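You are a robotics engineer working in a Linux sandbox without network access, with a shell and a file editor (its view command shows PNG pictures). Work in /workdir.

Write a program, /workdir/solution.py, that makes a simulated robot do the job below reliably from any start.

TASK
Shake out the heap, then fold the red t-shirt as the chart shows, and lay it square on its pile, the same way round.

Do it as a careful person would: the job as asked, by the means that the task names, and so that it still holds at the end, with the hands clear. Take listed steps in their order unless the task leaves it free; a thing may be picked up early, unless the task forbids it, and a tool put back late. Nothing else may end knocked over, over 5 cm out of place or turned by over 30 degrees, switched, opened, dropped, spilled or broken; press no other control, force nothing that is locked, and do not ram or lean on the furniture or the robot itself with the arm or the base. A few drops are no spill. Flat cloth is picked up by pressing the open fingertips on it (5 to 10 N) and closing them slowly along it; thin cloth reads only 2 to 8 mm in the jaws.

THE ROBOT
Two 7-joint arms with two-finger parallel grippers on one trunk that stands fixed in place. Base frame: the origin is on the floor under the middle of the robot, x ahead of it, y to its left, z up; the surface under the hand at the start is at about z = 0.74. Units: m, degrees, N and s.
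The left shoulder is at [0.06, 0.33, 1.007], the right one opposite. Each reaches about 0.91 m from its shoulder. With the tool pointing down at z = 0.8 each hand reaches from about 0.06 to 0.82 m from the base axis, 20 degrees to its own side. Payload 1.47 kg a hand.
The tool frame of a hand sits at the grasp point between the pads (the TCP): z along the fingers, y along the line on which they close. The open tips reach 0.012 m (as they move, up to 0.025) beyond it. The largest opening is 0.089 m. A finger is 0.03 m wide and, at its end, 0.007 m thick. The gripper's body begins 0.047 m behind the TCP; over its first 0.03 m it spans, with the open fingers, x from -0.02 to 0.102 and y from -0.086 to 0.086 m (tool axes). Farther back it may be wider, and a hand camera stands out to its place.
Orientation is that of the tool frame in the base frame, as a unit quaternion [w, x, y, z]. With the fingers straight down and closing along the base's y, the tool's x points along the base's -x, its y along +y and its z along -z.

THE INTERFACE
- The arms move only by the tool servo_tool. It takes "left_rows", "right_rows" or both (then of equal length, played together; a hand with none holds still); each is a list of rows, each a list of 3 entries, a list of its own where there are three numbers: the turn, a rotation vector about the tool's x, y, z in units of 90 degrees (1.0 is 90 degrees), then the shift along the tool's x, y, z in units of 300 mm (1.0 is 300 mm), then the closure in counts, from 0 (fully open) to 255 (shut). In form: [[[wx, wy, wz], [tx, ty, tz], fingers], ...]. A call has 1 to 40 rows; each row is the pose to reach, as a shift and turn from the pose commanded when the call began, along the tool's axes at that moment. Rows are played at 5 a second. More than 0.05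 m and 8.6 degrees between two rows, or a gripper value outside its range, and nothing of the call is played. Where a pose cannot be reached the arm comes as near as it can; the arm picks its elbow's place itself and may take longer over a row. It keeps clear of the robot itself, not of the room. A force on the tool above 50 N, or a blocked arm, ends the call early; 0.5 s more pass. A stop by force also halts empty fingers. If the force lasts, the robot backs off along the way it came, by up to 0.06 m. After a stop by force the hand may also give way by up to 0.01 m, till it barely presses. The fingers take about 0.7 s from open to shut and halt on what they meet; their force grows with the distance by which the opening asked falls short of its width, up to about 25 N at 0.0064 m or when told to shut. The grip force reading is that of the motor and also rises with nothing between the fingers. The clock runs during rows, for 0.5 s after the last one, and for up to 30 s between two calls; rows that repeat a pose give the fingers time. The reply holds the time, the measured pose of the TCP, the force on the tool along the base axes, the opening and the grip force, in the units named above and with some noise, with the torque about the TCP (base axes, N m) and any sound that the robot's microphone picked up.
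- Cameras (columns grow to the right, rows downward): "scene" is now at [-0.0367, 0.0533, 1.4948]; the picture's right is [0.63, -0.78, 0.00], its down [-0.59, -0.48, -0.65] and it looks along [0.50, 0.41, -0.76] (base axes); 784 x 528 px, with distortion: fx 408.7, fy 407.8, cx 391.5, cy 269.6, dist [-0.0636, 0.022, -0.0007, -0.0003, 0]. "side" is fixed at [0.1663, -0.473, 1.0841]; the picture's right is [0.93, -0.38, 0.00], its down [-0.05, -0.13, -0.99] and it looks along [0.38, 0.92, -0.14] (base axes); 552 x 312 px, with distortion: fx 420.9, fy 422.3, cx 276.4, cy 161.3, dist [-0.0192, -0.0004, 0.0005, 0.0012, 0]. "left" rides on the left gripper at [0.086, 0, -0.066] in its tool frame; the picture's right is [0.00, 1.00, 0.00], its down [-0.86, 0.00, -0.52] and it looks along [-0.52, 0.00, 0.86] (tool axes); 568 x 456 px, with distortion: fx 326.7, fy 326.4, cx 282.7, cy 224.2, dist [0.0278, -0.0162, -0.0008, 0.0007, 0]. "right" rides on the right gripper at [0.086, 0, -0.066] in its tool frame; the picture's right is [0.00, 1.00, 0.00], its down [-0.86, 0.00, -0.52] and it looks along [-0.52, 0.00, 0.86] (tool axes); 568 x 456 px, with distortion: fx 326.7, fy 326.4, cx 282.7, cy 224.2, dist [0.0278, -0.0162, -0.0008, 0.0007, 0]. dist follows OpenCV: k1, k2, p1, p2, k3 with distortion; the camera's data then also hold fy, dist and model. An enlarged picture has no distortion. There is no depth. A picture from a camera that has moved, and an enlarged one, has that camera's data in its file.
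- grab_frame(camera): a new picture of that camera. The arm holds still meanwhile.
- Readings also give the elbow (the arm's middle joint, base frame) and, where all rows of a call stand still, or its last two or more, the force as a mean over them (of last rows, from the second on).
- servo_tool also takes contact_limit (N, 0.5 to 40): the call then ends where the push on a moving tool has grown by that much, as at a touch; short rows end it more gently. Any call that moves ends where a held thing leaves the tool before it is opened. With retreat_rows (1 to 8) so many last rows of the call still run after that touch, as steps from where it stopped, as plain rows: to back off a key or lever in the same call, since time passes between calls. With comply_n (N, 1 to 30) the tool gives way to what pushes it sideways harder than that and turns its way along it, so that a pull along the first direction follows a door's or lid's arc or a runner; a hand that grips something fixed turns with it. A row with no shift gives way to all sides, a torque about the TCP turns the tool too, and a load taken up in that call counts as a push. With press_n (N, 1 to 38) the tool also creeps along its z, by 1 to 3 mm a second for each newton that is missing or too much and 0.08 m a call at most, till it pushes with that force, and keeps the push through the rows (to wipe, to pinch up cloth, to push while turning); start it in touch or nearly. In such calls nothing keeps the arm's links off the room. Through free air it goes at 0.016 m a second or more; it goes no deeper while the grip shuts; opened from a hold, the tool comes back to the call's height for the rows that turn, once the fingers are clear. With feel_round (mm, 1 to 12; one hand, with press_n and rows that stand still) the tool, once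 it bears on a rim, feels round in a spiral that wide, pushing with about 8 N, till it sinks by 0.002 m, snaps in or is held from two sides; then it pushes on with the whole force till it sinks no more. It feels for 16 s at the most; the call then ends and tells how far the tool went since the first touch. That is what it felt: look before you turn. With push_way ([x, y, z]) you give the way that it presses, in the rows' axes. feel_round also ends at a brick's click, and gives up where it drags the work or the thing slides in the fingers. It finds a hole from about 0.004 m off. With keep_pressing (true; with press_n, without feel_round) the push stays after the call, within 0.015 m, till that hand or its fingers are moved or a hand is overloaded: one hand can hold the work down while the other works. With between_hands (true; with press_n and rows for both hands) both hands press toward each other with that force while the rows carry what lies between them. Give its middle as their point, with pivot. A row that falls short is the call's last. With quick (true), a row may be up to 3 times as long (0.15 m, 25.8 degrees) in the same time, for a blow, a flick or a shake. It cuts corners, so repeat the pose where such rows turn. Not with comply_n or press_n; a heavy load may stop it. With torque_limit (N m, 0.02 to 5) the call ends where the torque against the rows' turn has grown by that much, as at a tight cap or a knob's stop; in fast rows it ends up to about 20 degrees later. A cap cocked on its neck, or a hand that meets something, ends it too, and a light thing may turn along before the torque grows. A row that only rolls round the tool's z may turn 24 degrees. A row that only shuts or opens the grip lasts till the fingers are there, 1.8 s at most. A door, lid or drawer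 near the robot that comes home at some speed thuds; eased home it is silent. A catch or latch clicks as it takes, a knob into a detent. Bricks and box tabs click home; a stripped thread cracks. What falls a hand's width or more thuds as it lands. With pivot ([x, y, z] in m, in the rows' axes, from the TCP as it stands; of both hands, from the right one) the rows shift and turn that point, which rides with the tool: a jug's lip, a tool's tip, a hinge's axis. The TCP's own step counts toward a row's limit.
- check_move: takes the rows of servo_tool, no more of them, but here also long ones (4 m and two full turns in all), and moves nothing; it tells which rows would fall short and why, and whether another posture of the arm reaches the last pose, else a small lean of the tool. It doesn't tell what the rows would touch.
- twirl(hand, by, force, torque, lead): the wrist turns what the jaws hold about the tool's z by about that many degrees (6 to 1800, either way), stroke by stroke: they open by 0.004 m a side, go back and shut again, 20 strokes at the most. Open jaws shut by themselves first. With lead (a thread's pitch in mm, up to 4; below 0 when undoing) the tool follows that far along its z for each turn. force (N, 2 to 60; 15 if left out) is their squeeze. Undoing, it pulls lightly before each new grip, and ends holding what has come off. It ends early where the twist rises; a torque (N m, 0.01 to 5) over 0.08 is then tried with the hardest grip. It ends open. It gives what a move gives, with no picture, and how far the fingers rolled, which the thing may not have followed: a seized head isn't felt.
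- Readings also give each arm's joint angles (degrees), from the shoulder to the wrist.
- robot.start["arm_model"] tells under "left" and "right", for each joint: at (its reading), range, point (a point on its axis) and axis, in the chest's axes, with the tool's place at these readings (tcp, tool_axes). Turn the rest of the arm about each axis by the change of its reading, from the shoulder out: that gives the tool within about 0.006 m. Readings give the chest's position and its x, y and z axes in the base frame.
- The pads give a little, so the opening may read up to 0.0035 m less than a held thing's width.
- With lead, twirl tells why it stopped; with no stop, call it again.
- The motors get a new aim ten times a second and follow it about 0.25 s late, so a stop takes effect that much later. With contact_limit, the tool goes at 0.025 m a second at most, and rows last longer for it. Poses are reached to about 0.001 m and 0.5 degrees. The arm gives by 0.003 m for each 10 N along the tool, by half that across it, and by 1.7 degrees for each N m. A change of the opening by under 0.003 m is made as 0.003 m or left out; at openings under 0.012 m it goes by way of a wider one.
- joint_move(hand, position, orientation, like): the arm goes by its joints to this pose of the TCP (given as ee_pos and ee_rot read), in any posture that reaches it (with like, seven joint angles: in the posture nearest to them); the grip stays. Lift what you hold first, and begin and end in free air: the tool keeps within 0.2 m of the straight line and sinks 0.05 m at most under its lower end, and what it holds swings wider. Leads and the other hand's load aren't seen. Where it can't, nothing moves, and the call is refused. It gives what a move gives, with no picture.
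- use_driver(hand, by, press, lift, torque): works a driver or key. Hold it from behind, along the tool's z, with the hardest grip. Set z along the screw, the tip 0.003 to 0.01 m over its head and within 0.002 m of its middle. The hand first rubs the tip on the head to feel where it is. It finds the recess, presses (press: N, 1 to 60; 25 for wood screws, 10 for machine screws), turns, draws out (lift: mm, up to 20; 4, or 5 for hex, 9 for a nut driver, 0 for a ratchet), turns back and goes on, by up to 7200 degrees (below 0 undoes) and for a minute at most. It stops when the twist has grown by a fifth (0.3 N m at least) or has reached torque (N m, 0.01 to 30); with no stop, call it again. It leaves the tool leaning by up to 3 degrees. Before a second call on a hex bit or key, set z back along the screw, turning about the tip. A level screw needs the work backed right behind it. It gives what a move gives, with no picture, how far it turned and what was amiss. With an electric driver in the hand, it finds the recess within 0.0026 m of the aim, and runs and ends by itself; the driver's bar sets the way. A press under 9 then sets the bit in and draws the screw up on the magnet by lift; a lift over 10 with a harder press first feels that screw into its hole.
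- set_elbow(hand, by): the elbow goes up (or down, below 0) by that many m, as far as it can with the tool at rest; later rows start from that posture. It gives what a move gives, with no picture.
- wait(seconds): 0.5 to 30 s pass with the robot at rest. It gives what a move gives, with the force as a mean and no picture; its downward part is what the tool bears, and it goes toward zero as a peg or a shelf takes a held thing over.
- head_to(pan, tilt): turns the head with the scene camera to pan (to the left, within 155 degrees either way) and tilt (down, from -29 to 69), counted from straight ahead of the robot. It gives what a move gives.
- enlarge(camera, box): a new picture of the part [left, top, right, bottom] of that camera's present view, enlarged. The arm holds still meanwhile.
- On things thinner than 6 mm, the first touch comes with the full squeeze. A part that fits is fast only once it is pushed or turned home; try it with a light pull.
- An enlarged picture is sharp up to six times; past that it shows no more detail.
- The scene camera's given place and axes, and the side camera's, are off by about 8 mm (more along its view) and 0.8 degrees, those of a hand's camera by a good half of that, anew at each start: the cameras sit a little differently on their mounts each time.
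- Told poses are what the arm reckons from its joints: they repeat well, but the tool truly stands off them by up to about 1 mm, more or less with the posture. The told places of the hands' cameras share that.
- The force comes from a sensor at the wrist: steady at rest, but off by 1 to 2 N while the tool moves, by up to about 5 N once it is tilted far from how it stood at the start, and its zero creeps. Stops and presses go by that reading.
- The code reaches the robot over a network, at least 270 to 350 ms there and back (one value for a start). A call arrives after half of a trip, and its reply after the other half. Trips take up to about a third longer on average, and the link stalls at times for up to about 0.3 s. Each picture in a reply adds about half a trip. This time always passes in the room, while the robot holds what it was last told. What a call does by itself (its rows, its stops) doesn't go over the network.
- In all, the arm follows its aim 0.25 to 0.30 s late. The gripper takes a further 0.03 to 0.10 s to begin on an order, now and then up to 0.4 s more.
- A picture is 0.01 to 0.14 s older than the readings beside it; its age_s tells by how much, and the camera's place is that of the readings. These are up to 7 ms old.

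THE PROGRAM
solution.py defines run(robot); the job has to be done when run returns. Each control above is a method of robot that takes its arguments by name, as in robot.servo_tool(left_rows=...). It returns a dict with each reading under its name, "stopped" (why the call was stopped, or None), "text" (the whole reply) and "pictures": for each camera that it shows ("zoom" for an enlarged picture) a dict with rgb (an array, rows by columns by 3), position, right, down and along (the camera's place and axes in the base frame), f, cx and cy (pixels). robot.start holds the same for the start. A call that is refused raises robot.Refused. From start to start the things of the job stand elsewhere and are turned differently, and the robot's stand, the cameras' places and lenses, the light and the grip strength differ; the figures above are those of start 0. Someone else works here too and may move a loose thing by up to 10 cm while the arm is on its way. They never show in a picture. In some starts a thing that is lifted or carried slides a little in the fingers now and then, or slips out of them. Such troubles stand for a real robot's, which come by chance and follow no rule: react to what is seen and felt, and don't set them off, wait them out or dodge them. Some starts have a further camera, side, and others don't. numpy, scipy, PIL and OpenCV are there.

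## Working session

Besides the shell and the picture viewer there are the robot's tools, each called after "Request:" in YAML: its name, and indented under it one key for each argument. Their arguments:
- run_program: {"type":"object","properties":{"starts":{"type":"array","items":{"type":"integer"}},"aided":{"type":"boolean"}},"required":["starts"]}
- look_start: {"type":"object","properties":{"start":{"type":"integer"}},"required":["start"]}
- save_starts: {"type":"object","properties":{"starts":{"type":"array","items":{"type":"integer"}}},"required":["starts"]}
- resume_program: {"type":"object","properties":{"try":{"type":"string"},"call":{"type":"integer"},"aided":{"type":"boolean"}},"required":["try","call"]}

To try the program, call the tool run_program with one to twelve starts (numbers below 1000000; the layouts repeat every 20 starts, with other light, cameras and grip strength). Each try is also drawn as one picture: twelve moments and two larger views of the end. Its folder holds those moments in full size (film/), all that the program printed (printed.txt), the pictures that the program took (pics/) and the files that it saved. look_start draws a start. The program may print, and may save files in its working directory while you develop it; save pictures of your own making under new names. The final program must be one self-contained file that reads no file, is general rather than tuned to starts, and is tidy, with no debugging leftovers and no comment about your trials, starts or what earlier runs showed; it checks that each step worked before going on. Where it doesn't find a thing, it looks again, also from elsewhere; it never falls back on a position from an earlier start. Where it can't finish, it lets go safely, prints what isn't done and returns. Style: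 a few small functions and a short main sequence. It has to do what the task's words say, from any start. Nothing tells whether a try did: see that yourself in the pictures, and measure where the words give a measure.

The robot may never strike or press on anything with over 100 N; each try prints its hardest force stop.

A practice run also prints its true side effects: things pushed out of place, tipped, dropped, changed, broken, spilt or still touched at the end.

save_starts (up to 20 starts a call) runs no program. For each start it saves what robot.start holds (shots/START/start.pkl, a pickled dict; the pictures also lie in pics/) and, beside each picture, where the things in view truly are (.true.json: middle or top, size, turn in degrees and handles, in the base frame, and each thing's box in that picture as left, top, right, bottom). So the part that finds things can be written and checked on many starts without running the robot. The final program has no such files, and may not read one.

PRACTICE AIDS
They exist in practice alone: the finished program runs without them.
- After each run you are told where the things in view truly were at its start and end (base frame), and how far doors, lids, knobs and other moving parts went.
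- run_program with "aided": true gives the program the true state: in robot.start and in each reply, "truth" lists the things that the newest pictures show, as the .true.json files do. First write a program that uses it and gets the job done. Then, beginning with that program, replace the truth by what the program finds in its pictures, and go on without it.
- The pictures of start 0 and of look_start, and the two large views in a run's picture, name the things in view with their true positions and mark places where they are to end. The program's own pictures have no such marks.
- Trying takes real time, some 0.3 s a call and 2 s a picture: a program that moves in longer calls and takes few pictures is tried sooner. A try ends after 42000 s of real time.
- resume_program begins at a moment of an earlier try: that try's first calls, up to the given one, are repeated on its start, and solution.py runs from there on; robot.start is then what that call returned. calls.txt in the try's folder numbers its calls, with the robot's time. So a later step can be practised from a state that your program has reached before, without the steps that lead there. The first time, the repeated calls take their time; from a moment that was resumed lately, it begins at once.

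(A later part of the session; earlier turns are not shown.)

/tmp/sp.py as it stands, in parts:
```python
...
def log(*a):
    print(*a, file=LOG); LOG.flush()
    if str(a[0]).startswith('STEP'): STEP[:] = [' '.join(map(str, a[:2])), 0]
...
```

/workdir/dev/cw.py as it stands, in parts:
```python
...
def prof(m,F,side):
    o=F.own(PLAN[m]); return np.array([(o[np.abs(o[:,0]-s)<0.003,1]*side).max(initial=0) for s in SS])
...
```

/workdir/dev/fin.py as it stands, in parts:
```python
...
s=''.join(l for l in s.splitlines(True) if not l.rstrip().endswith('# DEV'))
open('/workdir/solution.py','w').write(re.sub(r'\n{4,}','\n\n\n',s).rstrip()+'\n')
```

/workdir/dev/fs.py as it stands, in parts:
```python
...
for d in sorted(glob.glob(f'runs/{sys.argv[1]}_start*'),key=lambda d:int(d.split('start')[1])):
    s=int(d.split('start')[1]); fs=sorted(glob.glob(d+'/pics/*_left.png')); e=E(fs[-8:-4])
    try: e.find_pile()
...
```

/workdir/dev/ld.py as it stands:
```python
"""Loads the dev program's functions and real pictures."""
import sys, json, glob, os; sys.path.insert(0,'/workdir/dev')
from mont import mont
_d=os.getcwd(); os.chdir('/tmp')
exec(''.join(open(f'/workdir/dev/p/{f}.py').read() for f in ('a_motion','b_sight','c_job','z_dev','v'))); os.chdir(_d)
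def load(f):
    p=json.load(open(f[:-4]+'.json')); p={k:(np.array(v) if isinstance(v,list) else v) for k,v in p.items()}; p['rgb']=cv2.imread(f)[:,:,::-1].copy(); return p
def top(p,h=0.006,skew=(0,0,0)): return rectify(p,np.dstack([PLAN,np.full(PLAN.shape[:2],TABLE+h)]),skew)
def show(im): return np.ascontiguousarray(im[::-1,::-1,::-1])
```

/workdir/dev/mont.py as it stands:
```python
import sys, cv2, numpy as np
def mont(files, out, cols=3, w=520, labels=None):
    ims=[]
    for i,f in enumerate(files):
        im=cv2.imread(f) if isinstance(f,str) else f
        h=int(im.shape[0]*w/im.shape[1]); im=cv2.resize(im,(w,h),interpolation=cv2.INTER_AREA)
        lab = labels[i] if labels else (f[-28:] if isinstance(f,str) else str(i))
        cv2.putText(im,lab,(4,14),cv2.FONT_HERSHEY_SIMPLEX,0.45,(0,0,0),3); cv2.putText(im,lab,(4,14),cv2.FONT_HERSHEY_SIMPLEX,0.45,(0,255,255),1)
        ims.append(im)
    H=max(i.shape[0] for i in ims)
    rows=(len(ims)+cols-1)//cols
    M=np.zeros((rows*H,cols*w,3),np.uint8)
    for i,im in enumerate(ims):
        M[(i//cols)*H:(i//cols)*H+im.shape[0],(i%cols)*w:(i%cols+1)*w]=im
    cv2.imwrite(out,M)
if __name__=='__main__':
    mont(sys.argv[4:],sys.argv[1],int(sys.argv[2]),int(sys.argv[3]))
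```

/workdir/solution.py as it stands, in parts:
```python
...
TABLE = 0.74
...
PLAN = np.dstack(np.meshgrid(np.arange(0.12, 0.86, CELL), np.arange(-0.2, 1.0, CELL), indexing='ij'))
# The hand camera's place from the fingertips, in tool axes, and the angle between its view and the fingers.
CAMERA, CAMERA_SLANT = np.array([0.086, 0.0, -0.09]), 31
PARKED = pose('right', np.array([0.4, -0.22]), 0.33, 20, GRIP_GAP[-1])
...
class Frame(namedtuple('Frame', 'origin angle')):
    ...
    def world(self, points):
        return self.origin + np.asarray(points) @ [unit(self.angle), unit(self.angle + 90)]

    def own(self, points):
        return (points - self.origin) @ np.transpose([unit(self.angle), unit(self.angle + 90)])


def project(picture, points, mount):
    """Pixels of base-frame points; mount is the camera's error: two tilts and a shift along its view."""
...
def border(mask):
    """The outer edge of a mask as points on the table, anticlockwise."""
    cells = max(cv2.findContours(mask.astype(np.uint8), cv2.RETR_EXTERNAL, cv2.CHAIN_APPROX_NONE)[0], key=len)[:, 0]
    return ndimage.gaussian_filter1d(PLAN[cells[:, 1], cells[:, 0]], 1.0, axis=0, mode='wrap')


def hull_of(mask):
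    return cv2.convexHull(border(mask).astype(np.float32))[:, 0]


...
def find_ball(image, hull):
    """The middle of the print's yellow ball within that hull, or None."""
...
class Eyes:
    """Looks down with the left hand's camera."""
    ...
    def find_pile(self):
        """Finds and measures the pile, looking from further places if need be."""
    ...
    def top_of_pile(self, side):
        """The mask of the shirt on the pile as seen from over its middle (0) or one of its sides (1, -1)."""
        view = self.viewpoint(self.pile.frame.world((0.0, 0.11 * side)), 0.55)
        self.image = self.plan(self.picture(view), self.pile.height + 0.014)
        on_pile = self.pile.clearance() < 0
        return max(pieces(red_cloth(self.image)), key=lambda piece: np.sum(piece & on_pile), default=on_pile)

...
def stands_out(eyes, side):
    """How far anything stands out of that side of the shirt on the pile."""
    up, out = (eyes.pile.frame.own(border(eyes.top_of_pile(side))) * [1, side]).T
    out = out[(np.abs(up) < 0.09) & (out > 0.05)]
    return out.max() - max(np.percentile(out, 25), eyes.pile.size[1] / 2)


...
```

View /workdir/dev/m2.png

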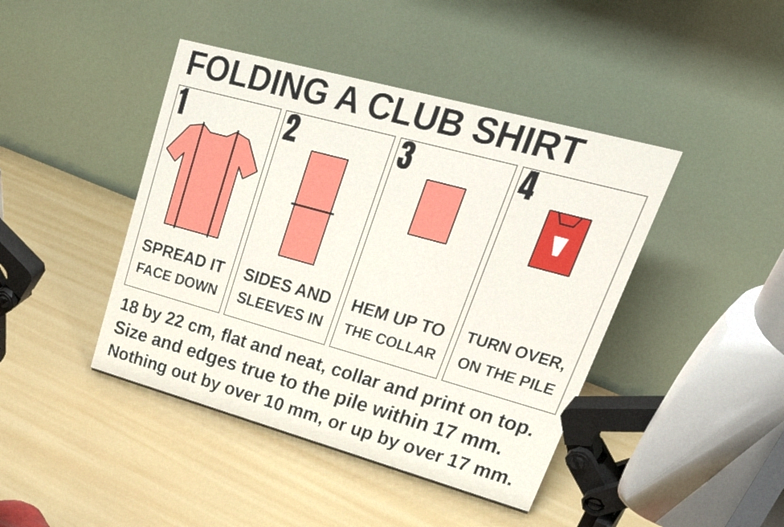

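```bash
cd /workdir; diff dev/old/final3.py dev/old/final4.py; diff dev/old/final2.py dev/old/final3.py; for d in runs/024_start* runs/022_start*; do [ -f $d/log.txt ] && echo "$(basename $d) $(sed -n '/^STEP end/,$p' $d/log.txt | grep -m1 'truth \[\[' | sed 's/.*neck/neck/')"; done; python3 - <<'EOF'
import json,glob
f=sorted(glob.glob('/workdir/shots/*/pics/*scene*.true.json')+glob.glob('/workdir/shots/*/*scene*.true.json'))[0]
t=json.load(open(f)); t=t if isinstance(t,list) else t.get('things',t)
for x in t: print(x)
EOF
```

```text
755c755
< SIDE_LINE, HEM_LINE = 0.085, 0.07
---
> SIDE_LINE, HEM_LINE = 0.084, 0.069
841c841
<     goal = frame.world((collar + 0.018 + STRIP_PINCH.depth, frame.own(hold.middle())[1]))
---
>     goal = frame.world((collar + 0.01 + STRIP_PINCH.depth, frame.own(hold.middle())[1]))
239a240,243
> def hull_of(mask):
>     return cv2.convexHull(border(mask).astype(np.float32))[:, 0]
> 
> 
334,335c338,339
< def find_ball(image, area):
<     """The middle of the print's yellow ball within that area, or None."""
---
> def find_ball(image, hull):
>     """The middle of the print's yellow ball within that hull, or None."""
337c341
<     yellow = (g - b) * ndimage.binary_erosion(area, iterations=7)
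---
>     yellow = (g - b) * ndimage.binary_erosion(area_of(hull), iterations=7)
346c350
<         hull = cv2.convexHull(border(piece).astype(np.float32))[:, 0]
---
>         hull = hull_of(piece)
349c353
<         ball = find_ball(image, area_of(hull))
---
>         ball = find_ball(image, hull)
418c422
<         self.image = self.plan(self.picture(view), self.pile.height + 0.025)
---
>         self.image = self.plan(self.picture(view), self.pile.height + 0.014)
751,752c755,757
< SIDE_LINE, HEM_LINE = 0.086, 0.071
< STRIP = np.array([HEM[0], FOLDED[1]])
---
> SIDE_LINE, HEM_LINE = 0.085, 0.07
> # The shirt's size with the sides folded in, and with the hem folded up; turning it over draws it out to its final length.
> STRIP, PACKET = np.array([HEM[0], FOLDED[1]]), FOLDED - [0.015, 0]
836c841
<     goal = frame.world((collar + 0.036 + STRIP_PINCH.depth, frame.own(hold.middle())[1]))
---
>     goal = frame.world((collar + 0.018 + STRIP_PINCH.depth, frame.own(hold.middle())[1]))
853c858
<         if folded_frame(mask, angle, FOLDED):
---
>         if folded_frame(mask, angle, PACKET):
885c890
<         frame = folded_frame(mask, angle, FOLDED)
---
>         frame = folded_frame(mask, angle, PACKET)
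901c906
<     """Whether a neat shirt lies on top of the pile, print up, the same way round and true to its edges."""
---
>     """Whether a neat shirt lies on top of the pile, print up, the same way round and true to its size and edges."""
903,905c908,911
<     edges = np.percentile(pile.frame.own(PLAN[mask]), [0.3, 99.7], axis=0)
<     ball = find_ball(eyes.image, mask)
<     return (ball is not None and pile.frame.own(ball)[0] < 0 and np.abs(np.abs(edges) - pile.size / 2).max() < 0.023
---
>     low, high = np.percentile(pile.frame.own(PLAN[mask]), [0.3, 99.7], axis=0)
>     misfit = np.abs([low + pile.size / 2, high - pile.size / 2, high - low - pile.size]).max()
>     ball = find_ball(eyes.image, hull_of(mask))
>     return (ball is not None and pile.frame.own(ball)[0] < 0 and misfit < 0.025
024_start1041 neck [0.489, 0.09, 0.791] open 0.26 top 0.829 centre [0.382, 0.055, 0.805] corners [[0.276, 0.117, 0.813], [0.317, -0.05, 0.805], [0.504, 0.004, 0.806], [0.46, 0.163, 0.8]]
024_start1042 neck [0.556, 0.087, 0.791] open 0.26 top 0.831 centre [0.451, 0.078, 0.805] corners [[0.35, 0.146, 0.808], [0.359, -0.003, 0.805], [0.567, 0.012, 0.807], [0.546, 0.175, 0.8]]
024_start1043 neck [0.451, 0.044, 0.798] open 0.26 top 0.822 centre [0.338, 0.036, 0.803] corners [[0.244, 0.115, 0.806], [0.249, -0.053, 0.806], [0.44, -0.043, 0.81], [0.431, 0.131, 0.807]]
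024_start1046 neck [0.514, 0.048, 0.791] open 0.28 top 0.824 centre [0.395, 0.078, 0.803] corners [[0.278, 0.03, 0.806], [0.469, -0.029, 0.807], [0.522, 0.125, 0.799], [0.328, 0.184, 0.807]]
024_start1047 neck [0.542, 0.119, 0.797] open 0.27 top 0.83 centre [0.439, 0.07, 0.804] corners [[0.322, 0.104, 0.81], [0.391, -0.05, 0.814], [0.566, 0.025, 0.799], [0.491, 0.186, 0.809]]
024_start1048 neck [0.583, 0.075, 0.792] open 0.26 top 0.824 centre [0.469, 0.086, 0.804] corners [[0.363, 0.02, 0.809], [0.562, -0.008, 0.812], [0.589, 0.155, 0.801], [0.4, 0.187, 0.811]]
024_start1050 neck [0.573, 0.079, 0.791] open 0.24 top 0.834 centre [0.463, 0.085, 0.805] corners [[0.372, 0.166, 0.808], [0.369, 0.006, 0.802], [0.587, 0.028, 0.798], [0.558, 0.161, 0.803]]
024_start1053 neck [0.567, 0.088, 0.791] open 0.27 top 0.826 centre [0.446, 0.08, 0.804] corners [[0.344, 0.15, 0.809], [0.37, -0.02, 0.813], [0.567, 0.01, 0.802], [0.526, 0.183, 0.792]]
024_start1054 neck [0.525, 0.041, 0.791] open 0.27 top 0.831 centre [0.404, 0.04, 0.805] corners [[0.307, 0.123, 0.809], [0.318, -0.046, 0.817], [0.525, -0.025, 0.802], [0.5, 0.122, 0.805]]
024_start1055 neck [0.599, 0.067, 0.8] open 0.26 top 0.827 centre [0.489, 0.077, 0.804] corners [[0.396, 0.158, 0.809], [0.396, -0.012, 0.807], [0.582, -0.019, 0.796], [0.586, 0.165, 0.794]]
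024_start1056 neck [0.457, 0.054, 0.791] open 0.25 top 0.83 centre [0.344, 0.071, 0.807] corners [[0.246, -0.003, 0.817], [0.436, -0.018, 0.815], [0.459, 0.142, 0.792], [0.273, 0.167, 0.814]]
024_start1058 neck [0.521, 0.105, 0.793] open 0.26 top 0.83 centre [0.405, 0.068, 0.804] corners [[0.298, 0.13, 0.811], [0.336, -0.035, 0.809], [0.518, 0.013, 0.812], [0.489, 0.171, 0.807]]
022_start201 neck [0.49, 0.085, 0.793] open 0.26 top 0.836 centre [0.379, 0.052, 0.804] corners [[0.279, 0.124, 0.814], [0.319, -0.059, 0.801], [0.485, -0.018, 0.796], [0.473, 0.156, 0.792]]
022_start202 neck [0.573, 0.091, 0.789] open 0.28 top 0.828 centre [0.447, 0.079, 0.804] corners [[0.346, 0.152, 0.808], [0.36, -0.014, 0.81], [0.569, 0.003, 0.795], [0.55, 0.177, 0.793]]
022_start203 neck [0.472, 0.032, 0.785] open 0.29 top 0.834 centre [0.35, 0.028, 0.804] corners [[0.251, 0.122, 0.803], [0.267, -0.06, 0.799], [0.465, -0.045, 0.794], [0.454, 0.127, 0.794]]
022_start206 neck [0.518, 0.045, 0.787] open 0.3 top 0.825 centre [0.39, 0.082, 0.803] corners [[0.278, 0.009, 0.801], [0.472, -0.037, 0.79], [0.537, 0.098, 0.797], [0.334, 0.2, 0.799]]
022_start207 neck [0.558, 0.124, 0.791] open 0.32 top 0.831 centre [0.435, 0.062, 0.803] corners [[0.318, 0.104, 0.815], [0.39, -0.058, 0.797], [0.579, 0.027, 0.803], [0.5, 0.191, 0.793]]
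022_start208 neck [0.595, 0.058, 0.79] open 0.3 top 0.832 centre [0.464, 0.077, 0.803] corners [[0.362, 0.014, 0.809], [0.566, -0.036, 0.788], [0.608, 0.113, 0.8], [0.397, 0.184, 0.8]]
022_start209 neck [0.514, 0.057, 0.783] open 0.3 top 0.827 centre [0.387, 0.064, 0.804] corners [[0.281, 0.146, 0.808], [0.304, -0.033, 0.813], [0.512, -0.019, 0.79], [0.492, 0.155, 0.794]]
022_start210 neck [0.599, 0.054, 0.784] open 0.3 top 0.829 centre [0.472, 0.076, 0.803] corners [[0.364, 0.0, 0.801], [0.564, -0.033, 0.787], [0.571, 0.164, 0.797], [0.38, 0.17, 0.808]]
022_start73 neck [0.566, 0.095, 0.792] open 0.27 top 0.827 centre [0.454, 0.084, 0.804] corners [[0.352, 0.161, 0.799], [0.376, -0.016, 0.802], [0.581, 0.012, 0.802], [0.54, 0.169, 0.804]]
022_start75 neck [0.617, 0.058, 0.788] open 0.3 top 0.825 centre [0.487, 0.071, 0.803] corners [[0.389, -0.02, 0.816], [0.592, -0.025, 0.795], [0.595, 0.151, 0.802], [0.4, 0.169, 0.806]]
022_start78 neck [0.544, 0.09, 0.788] open 0.28 top 0.829 centre [0.417, 0.065, 0.805] corners [[0.308, 0.132, 0.811], [0.346, -0.038, 0.811], [0.548, 0.015, 0.797], [0.503, 0.176, 0.799]]
022_start94 neck [0.537, 0.058, 0.788] open 0.29 top 0.824 centre [0.414, 0.041, 0.803] corners [[0.318, 0.129, 0.815], [0.322, -0.044, 0.8], [0.528, -0.049, 0.798], [0.531, 0.128, 0.8]]
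{'name': 'red t-shirt', 'centre': [0.443, 0.434, 0.772], 'corners': [[0.342, 0.485, 0.744], [0.491, 0.317, 0.748], [0.541, 0.39, 0.742], [0.372, 0.534, 0.744]], 'top_z': 0.851, 'own_corners': [[0.364, 0.43, 0.741], [0.436, 0.439, 0.741], [0.492, 0.336, 0.741], [0.388, 0.511, 0.741]], 'lies_open': 0.2, 'neck': [0.527, 0.412, 0.745], 'box': [349, 236, 452, 307]}
{'name': 'folded red t-shirt', 'centre': [0.465, 0.06, 0.779], 'size': [0.189, 0.229, 0.021], 'yaw': -86.0, 'tilt': 0, 'foot_top_z': [0.769, 0.79], 'box': [492, 302, 610, 418]}
{'name': 'folded red t-shirt', 'centre': [0.477, 0.066, 0.758], 'size': [0.189, 0.229, 0.021], 'yaw': -89.0, 'tilt': 0, 'foot_top_z': [0.746, 0.77], 'box': [488, 306, 569, 418]}
{'name': 'shirt board', 'centre': [0.47, 0.065, 0.746], 'size': [0.22, 0.27, 0.012], 'yaw': -87.0, 'tilt': 0, 'foot_top_z': [0.74, 0.752], 'box': [467, 289, 621, 444]}
```

```bash
cd /workdir; cat > dev/prof.py <<'EOF'
"""prof.py: edge profiles of the laid shirts in the pile's frame."""
import sys,importlib.util,glob,json,cv2,numpy as np,pickle
from scipy import ndimage
def L(p):
    sp=importlib.util.spec_from_file_location('m',p); m=importlib.util.module_from_spec(sp); sp.loader.exec_module(m); return m
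def load(f):
    p=json.load(open(f[:-4]+'.json')); p={k:(np.array(v) if isinstance(v,list) else v) for k,v in p.items()}; p['rgb']=cv2.imread(f)[:,:,::-1].copy(); return p
rows=[]
for run in sys.argv[1:]:
  for d in sorted(glob.glob(f'/workdir/runs/{run}_start*')):
    M=L(d+'/solution.py'); new=hasattr(M,'CAMERA_SLANT'); fs=sorted(glob.glob(d+'/pics/*_left.png'))
    ends=[len(fs)]+[fs.index(f'{d}/pics/{k}_left.png')+1 for s,k in (('401','137'),('408','216')) if d.endswith('028_start'+s)]
    for n in ends:
        g=fs[:n]; e=M.Eyes(None); q=list(g[-8 if new else -7:-4]); e.picture=lambda v:load(q.pop(0)); e.find_pile(); P=e.pile; q[:]=g[-3:]
        m=e.top_of_pile(0); o=P.frame.own(M.border(m))*1000; ball=P.frame.own(M.find_ball(e.image,M.hull_of(m)))*1000
        ups=np.arange(-90,91,30); pr={}
        for side in (1,-1):
            s=P.frame.own(M.border(e.top_of_pile(side)))*[1000,1000*side]; s=s[s[:,1]>50]
            pr[side]=[s[np.abs(s[:,0]-u)<15,1].max(initial=0) for u in ups]
        fold=[o[(np.abs(o[:,1]-v)<15)&(o[:,0]<0),0].min() for v in (60,0,-60)]; col=[o[(o[:,1]*k>25)&(o[:,0]>0),0].max() for k in (1,-1)]+[o[(np.abs(o[:,1])<15)&(o[:,0]>0),0].max()]
        r=np.r_[pr[1],pr[-1],fold,col,ball,P.height*1000,P.frame.origin*1000,P.frame.angle]; rows.append(r)
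        print(run,d[-3:],'L',np.int32(np.round(pr[1])),'R',np.int32(np.round(pr[-1])),'fold',np.int32(np.round(fold)),'collar',np.int32(np.round(col)),'ball',np.int32(ball.round()),'h',round(P.height*1000),'pile',np.int32(P.frame.origin*1000),round(P.frame.angle))
A=np.array(rows); np.set_printoptions(linewidth=250,suppress=True); print(A.mean(0).round()); print(A.std(0).round(1)); np.save('/tmp/prof.npy',A)
EOF
python3 dev/prof.py 025 026 028
```

```text
025 300 L [92 92 92 93 93 93 92] R [ 95  98 101 102 104 104 100] fold [-103 -108 -108] collar [125 120 120] ball [-41  -3] h 34 pile [467  61] 3
025 301 L [89 90 90 91 92 94 93] R [88 89 89 94 94 94 93] fold [-110 -110 -107] collar [112 115 107] ball [-50  15] h 41 pile [393  56] 15
025 302 L [ 93  95  95  98 100 101 101] R [88 89 90 91 92 92 91] fold [-108 -109 -104] collar [117 120 112] ball [-39   9] h 40 pile [458  76] 3
025 303 L [93 93 91 96 97 99 95] R [93 93 91 91 97 99 97] fold [-107 -109 -109] collar [125 115 118] ball [-32   9] h 46 pile [352  31] 0
025 304 L [ 92  93  92  97  99 101  97] R [88 89 96 96 95 94 93] fold [-110 -112 -111] collar [125 112 118] ball [-44   3] h 44 pile [467  55] -2
025 305 L [ 91  92  93  96  98 104 105] R [ 88  89  90  97 101 100  92] fold [-110 -112 -112] collar [125 133 123] ball [-37   1] h 44 pile [456  41] -4
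025 306 L [92 92 93 93 93 93 93] R [ 87  89  90  92  97 100 101] fold [-114 -114 -114] collar [117 116 113] ball [-50 -11] h 46 pile [405  78] -16
025 307 L [94 93 92 94 94 94 94] R [90 89 91 91 92 93 93] fold [-109 -112 -107] collar [125 121 116] ball [-39  -5] h 41 pile [455  72] 26
025 308 L [91 92 92 94 93 93 94] R [90 91 90 93 96 95 92] fold [-113 -111 -104] collar [111 108 105] ball [-48  -6] h 28 pile [482  80] -11
025 309 L [93 91 92 92 93 94 95] R [87 88 89 92 94 94 92] fold [-109 -112 -111] collar [113 116 108] ball [-51  10] h 43 pile [391  69] 7
025 310 L [91 92 92 93 94 93 94] R [ 89  92  95  97 101 102 103] fold [-109 -110 -110] collar [121 117 113] ball [-43  -4] h 40 pile [475  77] -3
025 311 L [ 95  97  98 101 101 101 101] R [ 94  96  99 100  98  96  92] fold [-123 -121 -114] collar [115 121 112] ball [-45  19] h 54 pile [381  58] -10
026 312 L [ 99  99  97 100 102 102  94] R [88 89 91 93 90 92 93] fold [-124 -129 -126] collar [110 112 109] ball [-48  12] h 61 pile [396  66] -3
026 313 L [91 91 92 93 93 94 95] R [90 92 96 96 96 94 93] fold [-110 -113 -110] collar [115 116 109] ball [-46  -6] h 45 pile [465  85] 9
026 314 L [91 92 92 93 94 93 94] R [90 90 90 95 96 94 92] fold [-103  -76 -109] collar [112 110 104] ball [-56  -2] h 36 pile [421  40] 2
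026 315 L [90 92 93 93 94 94 94] R [ 90  97 102 105 110 110 103] fold [-113 -115 -114] collar [116 113 107] ball [-49   9] h 44 pile [496  72] -1
026 316 L [ 96  99 102 102 102 102  95] R [ 87  91  94  96 101 102  93] fold [-119 -121 -116] collar [107 104  97] ball [-68  12] h 57 pile [356  60] -10
026 317 L [91 92 91 93 93 93 93] R [89 89 89 93 95 94 92] fold [-112 -115 -114] collar [109 108 102] ball [-56  -7] h 40 pile [469  73] -2
026 318 L [90 91 91 92 93 94 93] R [88 90 92 95 97 98 93] fold [-111 -114 -112] collar [119 116 111] ball [-44  -2] h 49 pile [428  71] 12
026 319 L [91 93 93 95 96 98 98] R [93 96 97 94 98 99 93] fold [-109 -111 -110] collar [108 112 107] ball [-54  16] h 42 pile [484  56] 5
026 321 L [90 91 91 93 96 98 99] R [88 88 88 91 93 93 92] fold [-114 -115 -113] collar [110 111 102] ball [-49  13] h 42 pile [393  55] 16
026 325 L [90 91 92 92 92 92 93] R [93 90 90 92 93 93 92] fold [-112 -113 -106] collar [121 118 114] ball [-47 -11] h 45 pile [457  42] -5
026 327 L [89 90 90 95 97 98 93] R [ 88  89  92  93  98 100  99] fold [-105 -107 -104] collar [118 120 110] ball [-41  13] h 37 pile [456  73] 26
026 331 L [92 92 93 96 97 99 97] R [ 90  91  97  99 101  98  93] fold [-110 -111 -110] collar [109 115 104] ball [-50  -5] h 44 pile [382  58] -10
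028 401 L [90 90 90 91 95 95 92] R [89 89 89 90 93 93 92] fold [-103 -104 -102] collar [126 111 117] ball [-33   7] h 40 pile [394  55] 15
028 401 L [ 92  93  94  96  99 101 101] R [ 87  87  88  91 106 107  96] fold [-106 -108 -107] collar [112 113 107] ball [-44   3] h 42 pile [394  55] 16
028 403 L [89 91 92 93 93 95 95] R [91 91 89 90 93 92 91] fold [-104 -106 -104] collar [112 126 116] ball [-39  -1] h 42 pile [353  30] 0
028 405 L [92 91 92 93 93 93 93] R [88 89 91 96 99 98 92] fold [-110 -113 -111] collar [119 120 115] ball [-46   3] h 42 pile [456  41] -4
028 407 L [92 92 91 92 92 94 94] R [ 88  93  97 101 104 101  95] fold [-105 -109 -108] collar [117 121 113] ball [-45  14] h 42 pile [457  73] 27
028 408 L [91 92 92 93 93 94 93] R [88 89 92 93 94 95 94] fold [-109 -111 -105] collar [114 112 107] ball [-51 -11] h 44 pile [482  80] -11
028 408 L [ 91  93  95 101 104 108 108] R [88 88 89 91 91 92 92] fold [-114 -115 -112] collar [114 116 110] ball [-49   9] h 44 pile [482  80] -11
028 409 L [90 91 92 93 95 95 96] R [ 92  92  95  96 100 101 100] fold [-106 -111 -110] collar [118 118 110] ball [-42   3] h 43 pile [392  70] 7
028 411 L [92 93 93 94 94 94 94] R [87 88 88 90 91 92 92] fold [-109 -110 -107] collar [112 117 108] ball [-49   4] h 42 pile [381  58] -9
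028 412 L [90 91 92 93 92 94 93] R [92 93 94 94 95 92 91] fold [-112 -114 -111] collar [109 109 103] ball [-52   4] h 44 pile [394  67] -2
028 415 L [ 95  97  99 103 103 105 100] R [91 91 91 89 91 91 91] fold [-112 -112 -108] collar [118 122 118] ball [-40   7] h 42 pile [495  72] 0
028 416 L [ 92  92  95  97 100 102 102] R [88 92 91 91 94 95 95] fold [-110 -111 -108] collar [109 117 108] ball [-49   3] h 40 pile [358  61] -10
028 417 L [91 92 92 94 94 93 93] R [88 90 90 91 92 92 92] fold [-111 -113 -112] collar [110 110 103] ball [-54  -4] h 41 pile [469  73] -2
028 419 L [ 90  93  97 100 101  99  93] R [90 90 91 91 92 93 93] fold [-117 -114 -106] collar [109 118 107] ball [-49 -10] h 42 pile [482  58] 3
[  92.   93.   93.   95.   96.   97.   96.   89.   91.   92.   94.   96.   96.   94. -110. -111. -110.  115.  116.  110.  -47.    3.   43.  431.   63.    2.]
[ 2.   2.1  2.5  3.1  3.6  4.1  3.7  2.   2.5  3.6  3.7  4.5  4.6  3.3  4.7  7.2  4.3  5.6  5.3  5.7  6.7  8.3  5.5 45.1 13.8 10.9]
```

```bash
cd /workdir; cmp solution.py dev/old/final5.py && echo "solution.py = final5"; for d in runs/024_start* runs/017_start11[0-4]; do [ -f $d/log.txt ] && echo "$(basename $d) $(grep -E '^  t[0-9]' $d/log.txt | tail -1 | cut -c1-20)"; done; sed -n '/^def stands_out/,$p' dev/p/c_job.py
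```

```text
solution.py = final5
024_start1041   t217.7 r4725 n5 {'
024_start1042   t201.7 r4533 n5 {'
024_start1043   t284.1 r5829 n5 {'
024_start1046   t319.8 r6148 n5 {'
024_start1047   t229.4 r4962 n5 {'
024_start1048   t271.6 r5754 n5 {'
024_start1050   t308.3 r5910 n5 {'
024_start1053   t317.3 r6110 n5 {'
024_start1054   t233.1 r5065 n5 {'
024_start1055   t270.1 r5653 n8 {'
024_start1056   t246.9 r5230 n4 {'
024_start1058   t230.7 r5218 n8 {'
017_start110   t519.4 r12977 n7 {
017_start111   t518.5 r12485 n7 {
017_start113   t342.5 r9887 n8 {'
017_start114   t613.0 r13758 n8 {
def stands_out(eyes, side):
    """How far anything stands out of that side of the shirt on the pile."""
    up, out = (eyes.pile.frame.own(border(eyes.top_of_pile(side))) * [1, side]).T
    out = out[(np.abs(up) < 0.09) & (out > 0.05)]
    log('  side', side, 'max', out.max().round(3), 'median', np.median(out).round(3))  # DEV
    return out.max() - max(np.percentile(out, 25), eyes.pile.size[1] / 2)


def lies_square(eyes):
    """Whether a neat shirt lies on top of the pile, print up, the same way round and true to its size and edges."""
    log('STEP end')  # DEV
    pile, mask = eyes.pile, eyes.top_of_pile(0)
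    low, high = np.percentile(pile.frame.own(PLAN[mask]), [0.3, 99.7], axis=0)
    misfit = np.abs([low + pile.size / 2, high - pile.size / 2, high - low - pile.size]).max()
    ball = find_ball(eyes.image, hull_of(mask))
    log('on pile', 'edges', low, high, 'misfit', misfit.round(3), 'ball', ball is not None and pile.frame.own(ball))  # DEV
    for camera in ('scene', 'side'): peek(eyes.arms, camera)  # DEV
    if V['take_off']: V['take_off'] -= 1; return False  # DEV
    return (ball is not None and pile.frame.own(ball)[0] < 0 and misfit < 0.025
            and max(stands_out(eyes, 1), stands_out(eyes, -1)) < 0.015)


def take_off_pile(arms, eyes):
    """Lifts a badly laid shirt back onto the table."""
    log('STEP take_off')  # DEV
    Hold(arms, {'left': Spot(eyes.pile.frame.origin, 90.0)}, Pinch(0.05, 0.025, eyes.pile.height + 0.025, 0))
    trail_out(arms, 'left')
    eyes.find_pile()


# ---------------------------------------------------------------- the job

def get_ready(arms, eyes):
    arms.jump('right', PARKED)
    arms.jump('left', eyes.viewpoint(np.array([0.4, 0.2]), 0.62))
    arms.robot.head_to(pan=20, tilt=48)  # DEV
    eyes.find_pile()
    V.update(variant(layout(0))); log('VARIANT', layout(0), V)  # DEV


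def run(robot):
    arms = Arms(robot)
    eyes = Eyes(arms)
    laid = False
    for again in range(3):
        try:
            if eyes.pile is None:
                get_ready(arms, eyes)
            if again and arms.state['time'] > V['limit'] - 200: return  # DEV
            if laid and eyes.loose_shirt() is None:
                take_off_pile(arms, eyes)
            laid = False
            if V.get('tangle'): tangle(arms, eyes); again = 1  # DEV
            frame, mask = spread(arms, eyes, tangled=again > 0)
            angle, mask = fold_sides(arms, eyes, frame, mask)
            angle = fold_hem(arms, eyes, angle, mask)
            lay_on_pile(arms, eyes, angle)
            laid = True
            if lies_square(eyes):
                return
            trouble = 'it is not neat and square'
        except SystemError: return  # DEV
        except (Setback, robot.Refused) as why:
            trouble = why
            log('SETBACK', why)  # DEV
            put_down(arms)
        if arms.state['time'] > PATIENCE / 2:
            break
    print('Not done: the shirt does not lie folded on its pile;', trouble)
```

```bash
cd /workdir; cat > dev/lim.py <<'EOF'
"""lim.py runs: the final check's two measures (size/edges, standing out) for every try's last laying."""
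import sys,importlib.util,glob,json,cv2,numpy as np
def L(p):
    sp=importlib.util.spec_from_file_location('m',p); m=importlib.util.module_from_spec(sp); sp.loader.exec_module(m); return m
def load(f):
    p=json.load(open(f[:-4]+'.json')); p={k:(np.array(v) if isinstance(v,list) else v) for k,v in p.items()}; p['rgb']=cv2.imread(f)[:,:,::-1].copy(); return p
sys.dont_write_bytecode=True
for run in sys.argv[1:]:
  for d in sorted(glob.glob(f'/workdir/runs/{run}_start*')):
    M=L(d+'/solution.py'); new=hasattr(M,'CAMERA_SLANT'); g=sorted(glob.glob(d+'/pics/*_left.png'))
    e=M.Eyes(None); q=list(g[-8 if new else -7:-4]); e.picture=lambda v:load(q.pop(0)); e.find_pile(); P=e.pile; q[:]=g[-3:]
    m=e.top_of_pile(0); low,high=np.percentile(P.frame.own(M.PLAN[m]),[0.3,99.7],axis=0); mis=np.abs([low+P.size/2,high-P.size/2,high-low-P.size]).max()*1000
    out=[M.stands_out(e,k)*1000 for k in (1,-1)]
    print(run,d[-3:],f'misfit {mis:.1f} out {out[0]:.1f} {out[1]:.1f}','' if mis<17 and max(out)<10 else 'outside chart','' if mis<25 and max(out)<15 else 'outside text')
EOF
python3 dev/lim.py 025 026 028
```

```text
025 300 misfit 14.1 out 1.4 6.3  
025 301 misfit 4.9 out 3.5 4.2  
025 302 misfit 10.8 out 6.9 1.6  
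025 303 misfit 12.0 out 8.0 8.0  
025 304 misfit 8.9 out 8.6 5.1  
025 305 misfit 15.6 out 12.8 10.3 outside chart 
025 306 misfit 9.8 out 1.6 11.2 outside chart 
025 307 misfit 8.8 out 2.3 2.8  
025 308 misfit 2.6 out 2.2 5.6  
025 309 misfit 6.9 out 4.1 3.7  
025 310 misfit 9.8 out 2.7 11.1 outside chart 
025 311 misfit 15.9 out 5.4 5.8  
026 312 misfit 18.8 out 6.4 3.5 outside chart 
026 313 misfit 7.7 out 3.9 5.2  
026 314 misfit 4.0 out 2.1 5.6  
026 315 misfit 21.0 out 2.4 15.6 outside chart outside text
026 316 misfit 17.5 out 5.5 12.7 outside chart 
026 317 misfit 4.2 out 2.2 3.6  
026 318 misfit 8.5 out 3.2 8.0  
026 319 misfit 10.6 out 6.7 6.7  
026 321 misfit 7.5 out 8.5 3.2  
026 325 misfit 7.7 out 2.1 2.9  
026 327 misfit 12.3 out 7.8 10.0 outside chart 
026 331 misfit 14.1 out 7.5 9.6  
028 401 misfit 12.8 out 5.3 4.8  
028 403 misfit 12.1 out 4.0 3.9  
028 405 misfit 8.7 out 1.6 8.4  
028 407 misfit 15.2 out 2.7 12.2 outside chart 
028 408 misfit 6.6 out 1.8 4.5  
028 409 misfit 11.8 out 5.5 8.7  
028 411 misfit 4.6 out 2.0 1.4  
028 412 misfit 3.7 out 3.0 3.8  
028 415 misfit 16.0 out 8.0 2.0  
028 416 misfit 10.8 out 10.0 5.2  
028 417 misfit 4.3 out 2.3 1.4  
028 419 misfit 8.7 out 8.4 3.3  
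```

```bash
cd /workdir; cat > dev/up.py <<'EOF'
"""up.py run: height of the laid shirt's top by plane sweep over the three closing pictures."""
import sys; sys.path.insert(0,'/workdir/dev')
from ld import *
class E(Eyes):
    def __init__(s,fs): s.mount,s.pile,s.image,s.fs=np.zeros(3),None,None,list(fs)
    def picture(s,view): return load(s.fs.pop(0))
ims=[];labs=[]
for d in sorted(glob.glob(f'runs/{sys.argv[1]}_start*')):
    fs=sorted(glob.glob(d+'/pics/*_left.png')); e=E(fs[-8:-4]); e.find_pile(); P=e.pile; pics=[load(f) for f in fs[-3:]]
    res=0.001; G=np.dstack(np.meshgrid(np.arange(0.12,-0.12,-res),np.arange(0.1,-0.1,-res),indexing='ij')); XY=P.frame.world(G); Z=np.arange(-0.004,0.062,0.001); C=[]
    for z in Z:
        W=np.dstack([XY,np.full(G.shape[:2],TABLE+P.height+z)]); I=[]
        for p in pics:
            g=np.log(cv2.remap(p['rgb'].astype(np.float32).sum(2),project(p,W,e.mount).astype(np.float32),None,cv2.INTER_CUBIC).clip(1))
            g=cv2.GaussianBlur(g,(0,0),1.0)-cv2.GaussianBlur(g,(0,0),4); I.append(g/np.sqrt(cv2.GaussianBlur(g*g,(0,0),5)+1e-5))
        C.append(cv2.GaussianBlur(I[0]*I[1]+I[0]*I[2]+I[1]*I[2],(0,0),7)/3)
    C=np.array(C); H=Z[C.argmax(0)]*1000; ok=(C.max(0)>0.4)&(np.abs(G[...,0])<0.098)&(np.abs(G[...,1])<0.075)
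    H=ndimage.median_filter(H,7); q=np.percentile(H[ok],[5,50,99.5]); inner=(np.abs(G[...,0])<0.098)&(np.abs(G[...,1])<0.075)
    print(d[-3:],'matched',round(ok.sum()/inner.sum(),2),'low/median/top mm over the pile',q.round(),'top over median',round(q[2]-q[1]))
    im=cv2.applyColorMap(np.clip(H*255/60,0,255).astype(np.uint8),cv2.COLORMAP_TURBO); im[~ok]//=4; ims.append(im); labs.append(d[-3:])
mont(ims,'dev/m1.png',6,260,labs)
EOF
python3 dev/up.py 028; cmp solution.py runs/028_start401/solution.py && echo "solution.py is the file that ran"
```

```text
401 matched 0.9 low/median/top mm over the pile [13. 32. 61.] top over median 29
403 matched 0.51 low/median/top mm over the pile [22. 29. 61.] top over median 32
405 matched 0.71 low/median/top mm over the pile [25. 39. 61.] top over median 22
407 matched 0.81 low/median/top mm over the pile [25. 37. 61.] top over median 24
408 matched 0.76 low/median/top mm over the pile [23. 35. 61.] top over median 26
409 matched 0.92 low/median/top mm over the pile [22. 32. 61.] top over median 29
411 matched 0.65 low/median/top mm over the pile [25. 41. 61.] top over median 20
412 matched 0.58 low/median/top mm over the pile [29. 41. 61.] top over median 20
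415 matched 0.9 low/median/top mm over the pile [18. 34. 61.] top over median 27
416 matched 0.76 low/median/top mm over the pile [25. 31. 61.] top over median 30
417 matched 0.68 low/median/top mm over the pile [20. 36. 61.] top over median 25
419 matched 0.86 low/median/top mm over the pile [26. 33. 61.] top over median 28
solution.py is the file that ran
```

View /workdir/dev/m1.png

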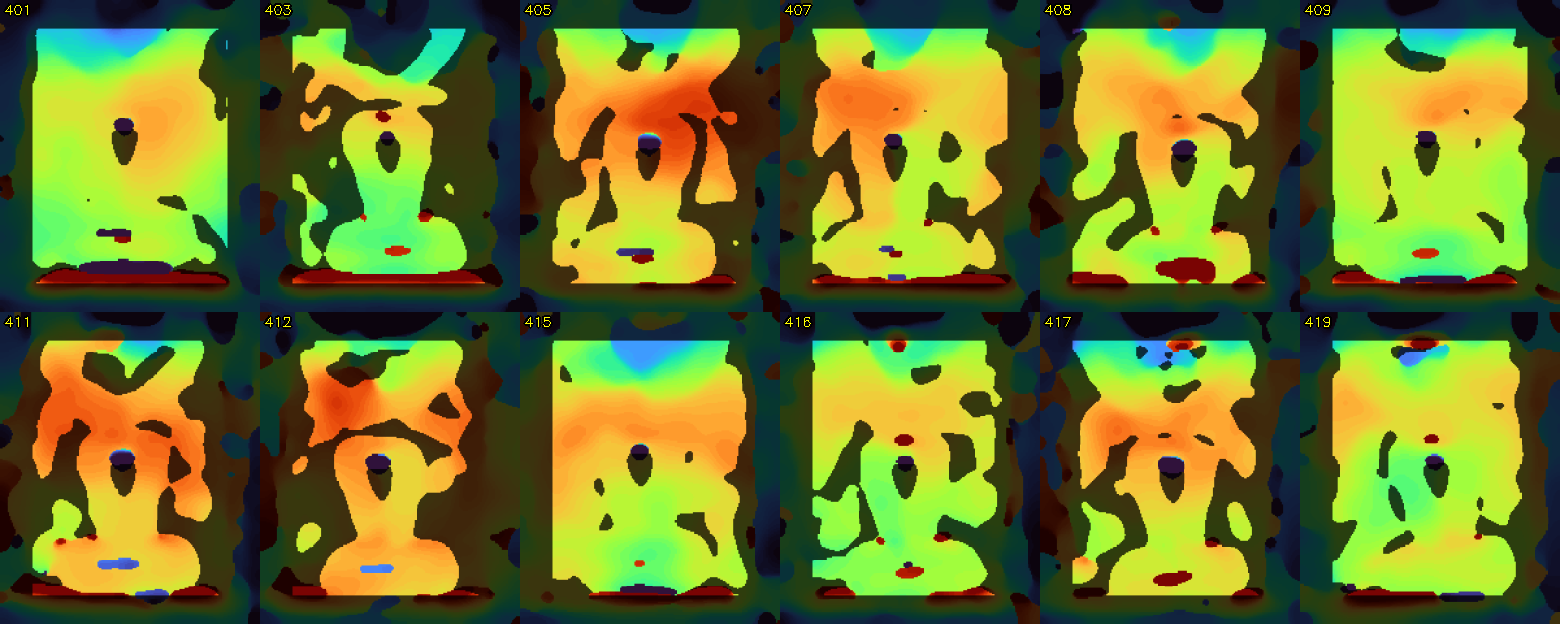

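View /workdir/runs/028_start407/film.png

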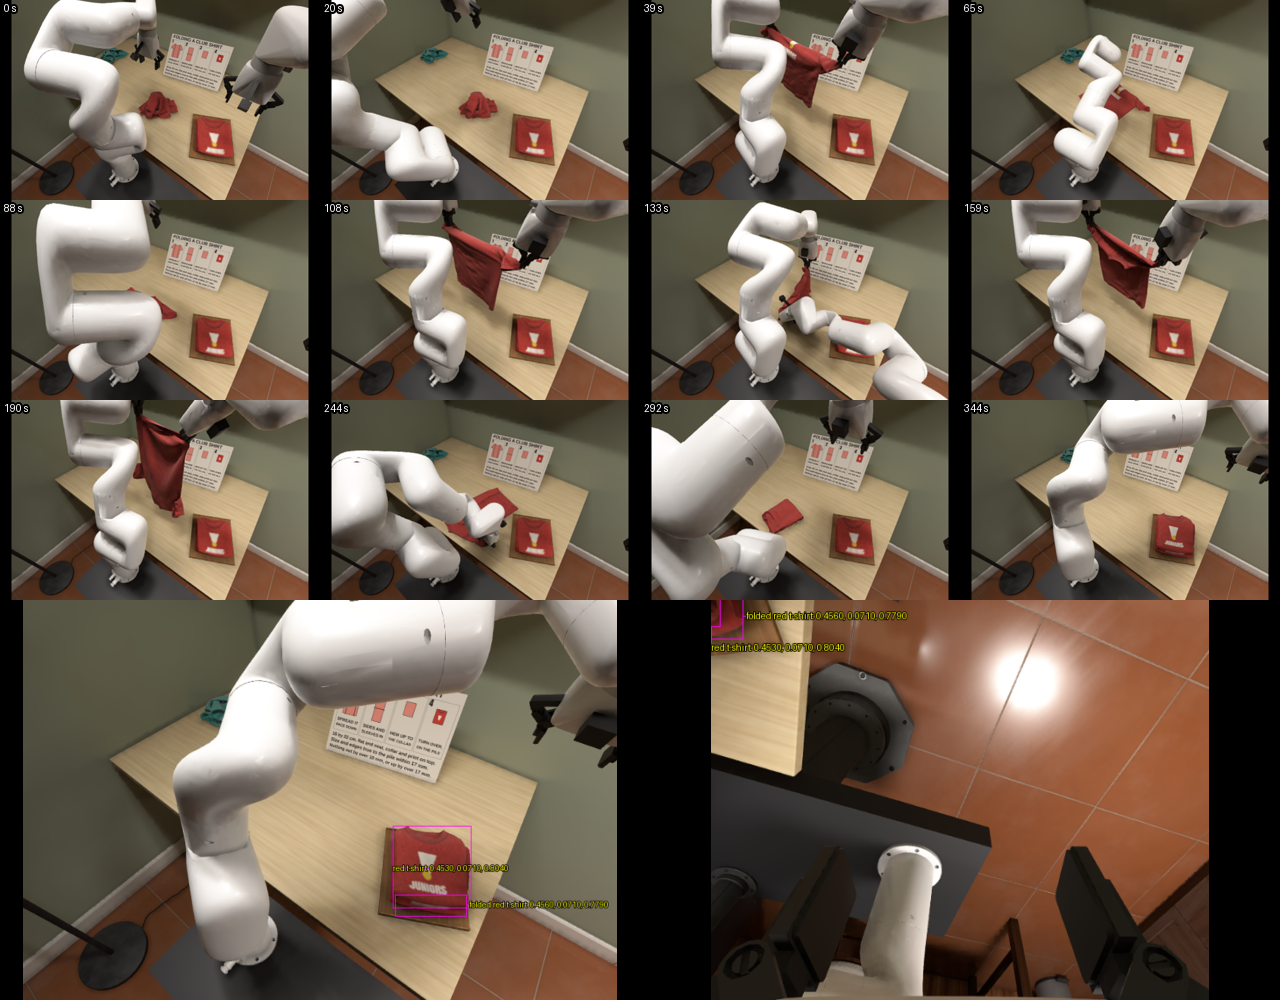

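```bash
cd /workdir; python3 - <<'EOF'
s=open('dev/up.py').read()
s=s.replace("H=ndimage.median_filter(H,7); q=","H=ndimage.median_filter(H,7); ok&=~ndimage.binary_dilation((H>=58)|(H<=-2)|(ndimage.morphological_gradient(H,3)>6),iterations=6)&(G[...,0]>-0.08); q=")
open('dev/up.py','w').write(s)
EOF
python3 dev/up.py 028; grep -nE "open\(|DEV|truth|start ?[0-9]|imwrite|np\.load" solution.py; cmp solution.py dev/old/final5.py && echo final5; wc -l solution.py
```

```text
401 matched 0.76 low/median/top mm over the pile [18. 32. 42.] top over median 10
403 matched 0.37 low/median/top mm over the pile [21. 29. 42.] top over median 13
405 matched 0.58 low/median/top mm over the pile [27. 40. 52.] top over median 12
407 matched 0.66 low/median/top mm over the pile [28. 37. 46.] top over median 9
408 matched 0.61 low/median/top mm over the pile [25. 35. 46.] top over median 11
409 matched 0.8 low/median/top mm over the pile [25. 33. 43.] top over median 10
411 matched 0.49 low/median/top mm over the pile [30. 42. 49.] top over median 7
412 matched 0.45 low/median/top mm over the pile [31. 41. 51.] top over median 10
415 matched 0.79 low/median/top mm over the pile [23. 35. 44.] top over median 9
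416 matched 0.62 low/median/top mm over the pile [26. 32. 40.] top over median 8
417 matched 0.54 low/median/top mm over the pile [23. 37. 46.] top over median 9
419 matched 0.71 low/median/top mm over the pile [26. 33. 41.] top over median 8
final5
964 solution.py
```

```bash
cd /workdir; cat > /tmp/rows.py <<'EOF'
import sys; sys.path.insert(0,'/workdir/dev')
from ld import *
ims=[];labs=[];N=13
for s in (403,405,407,409,411,412,415,416,417,419):
    fs=sorted(glob.glob(f'runs/028_start{s}/pics/*_left.png'))[6:]; fs=fs[:-8]+[fs[-4]]; print(s,len(fs)); fs=fs[:N]; row=[]
    for f in fs:
        im=show(top(load(f)))[40:345,110:420]; row.append(np.clip(255*(im/np.percentile(im,97))**0.75*0.95,0,255).astype(np.uint8))
    ims+=row+[row[0]*0]*(N-len(row)); labs+=[f'{s} '+os.path.basename(f)[:3] for f in fs]+['']*(N-len(row))
mont(ims,'dev/m1.png',N,150,labs)
EOF
python3 /tmp/rows.py
```

```text
403 9
405 7
407 11
409 7
411 7
412 9
415 10
416 8
417 9
419 9
```

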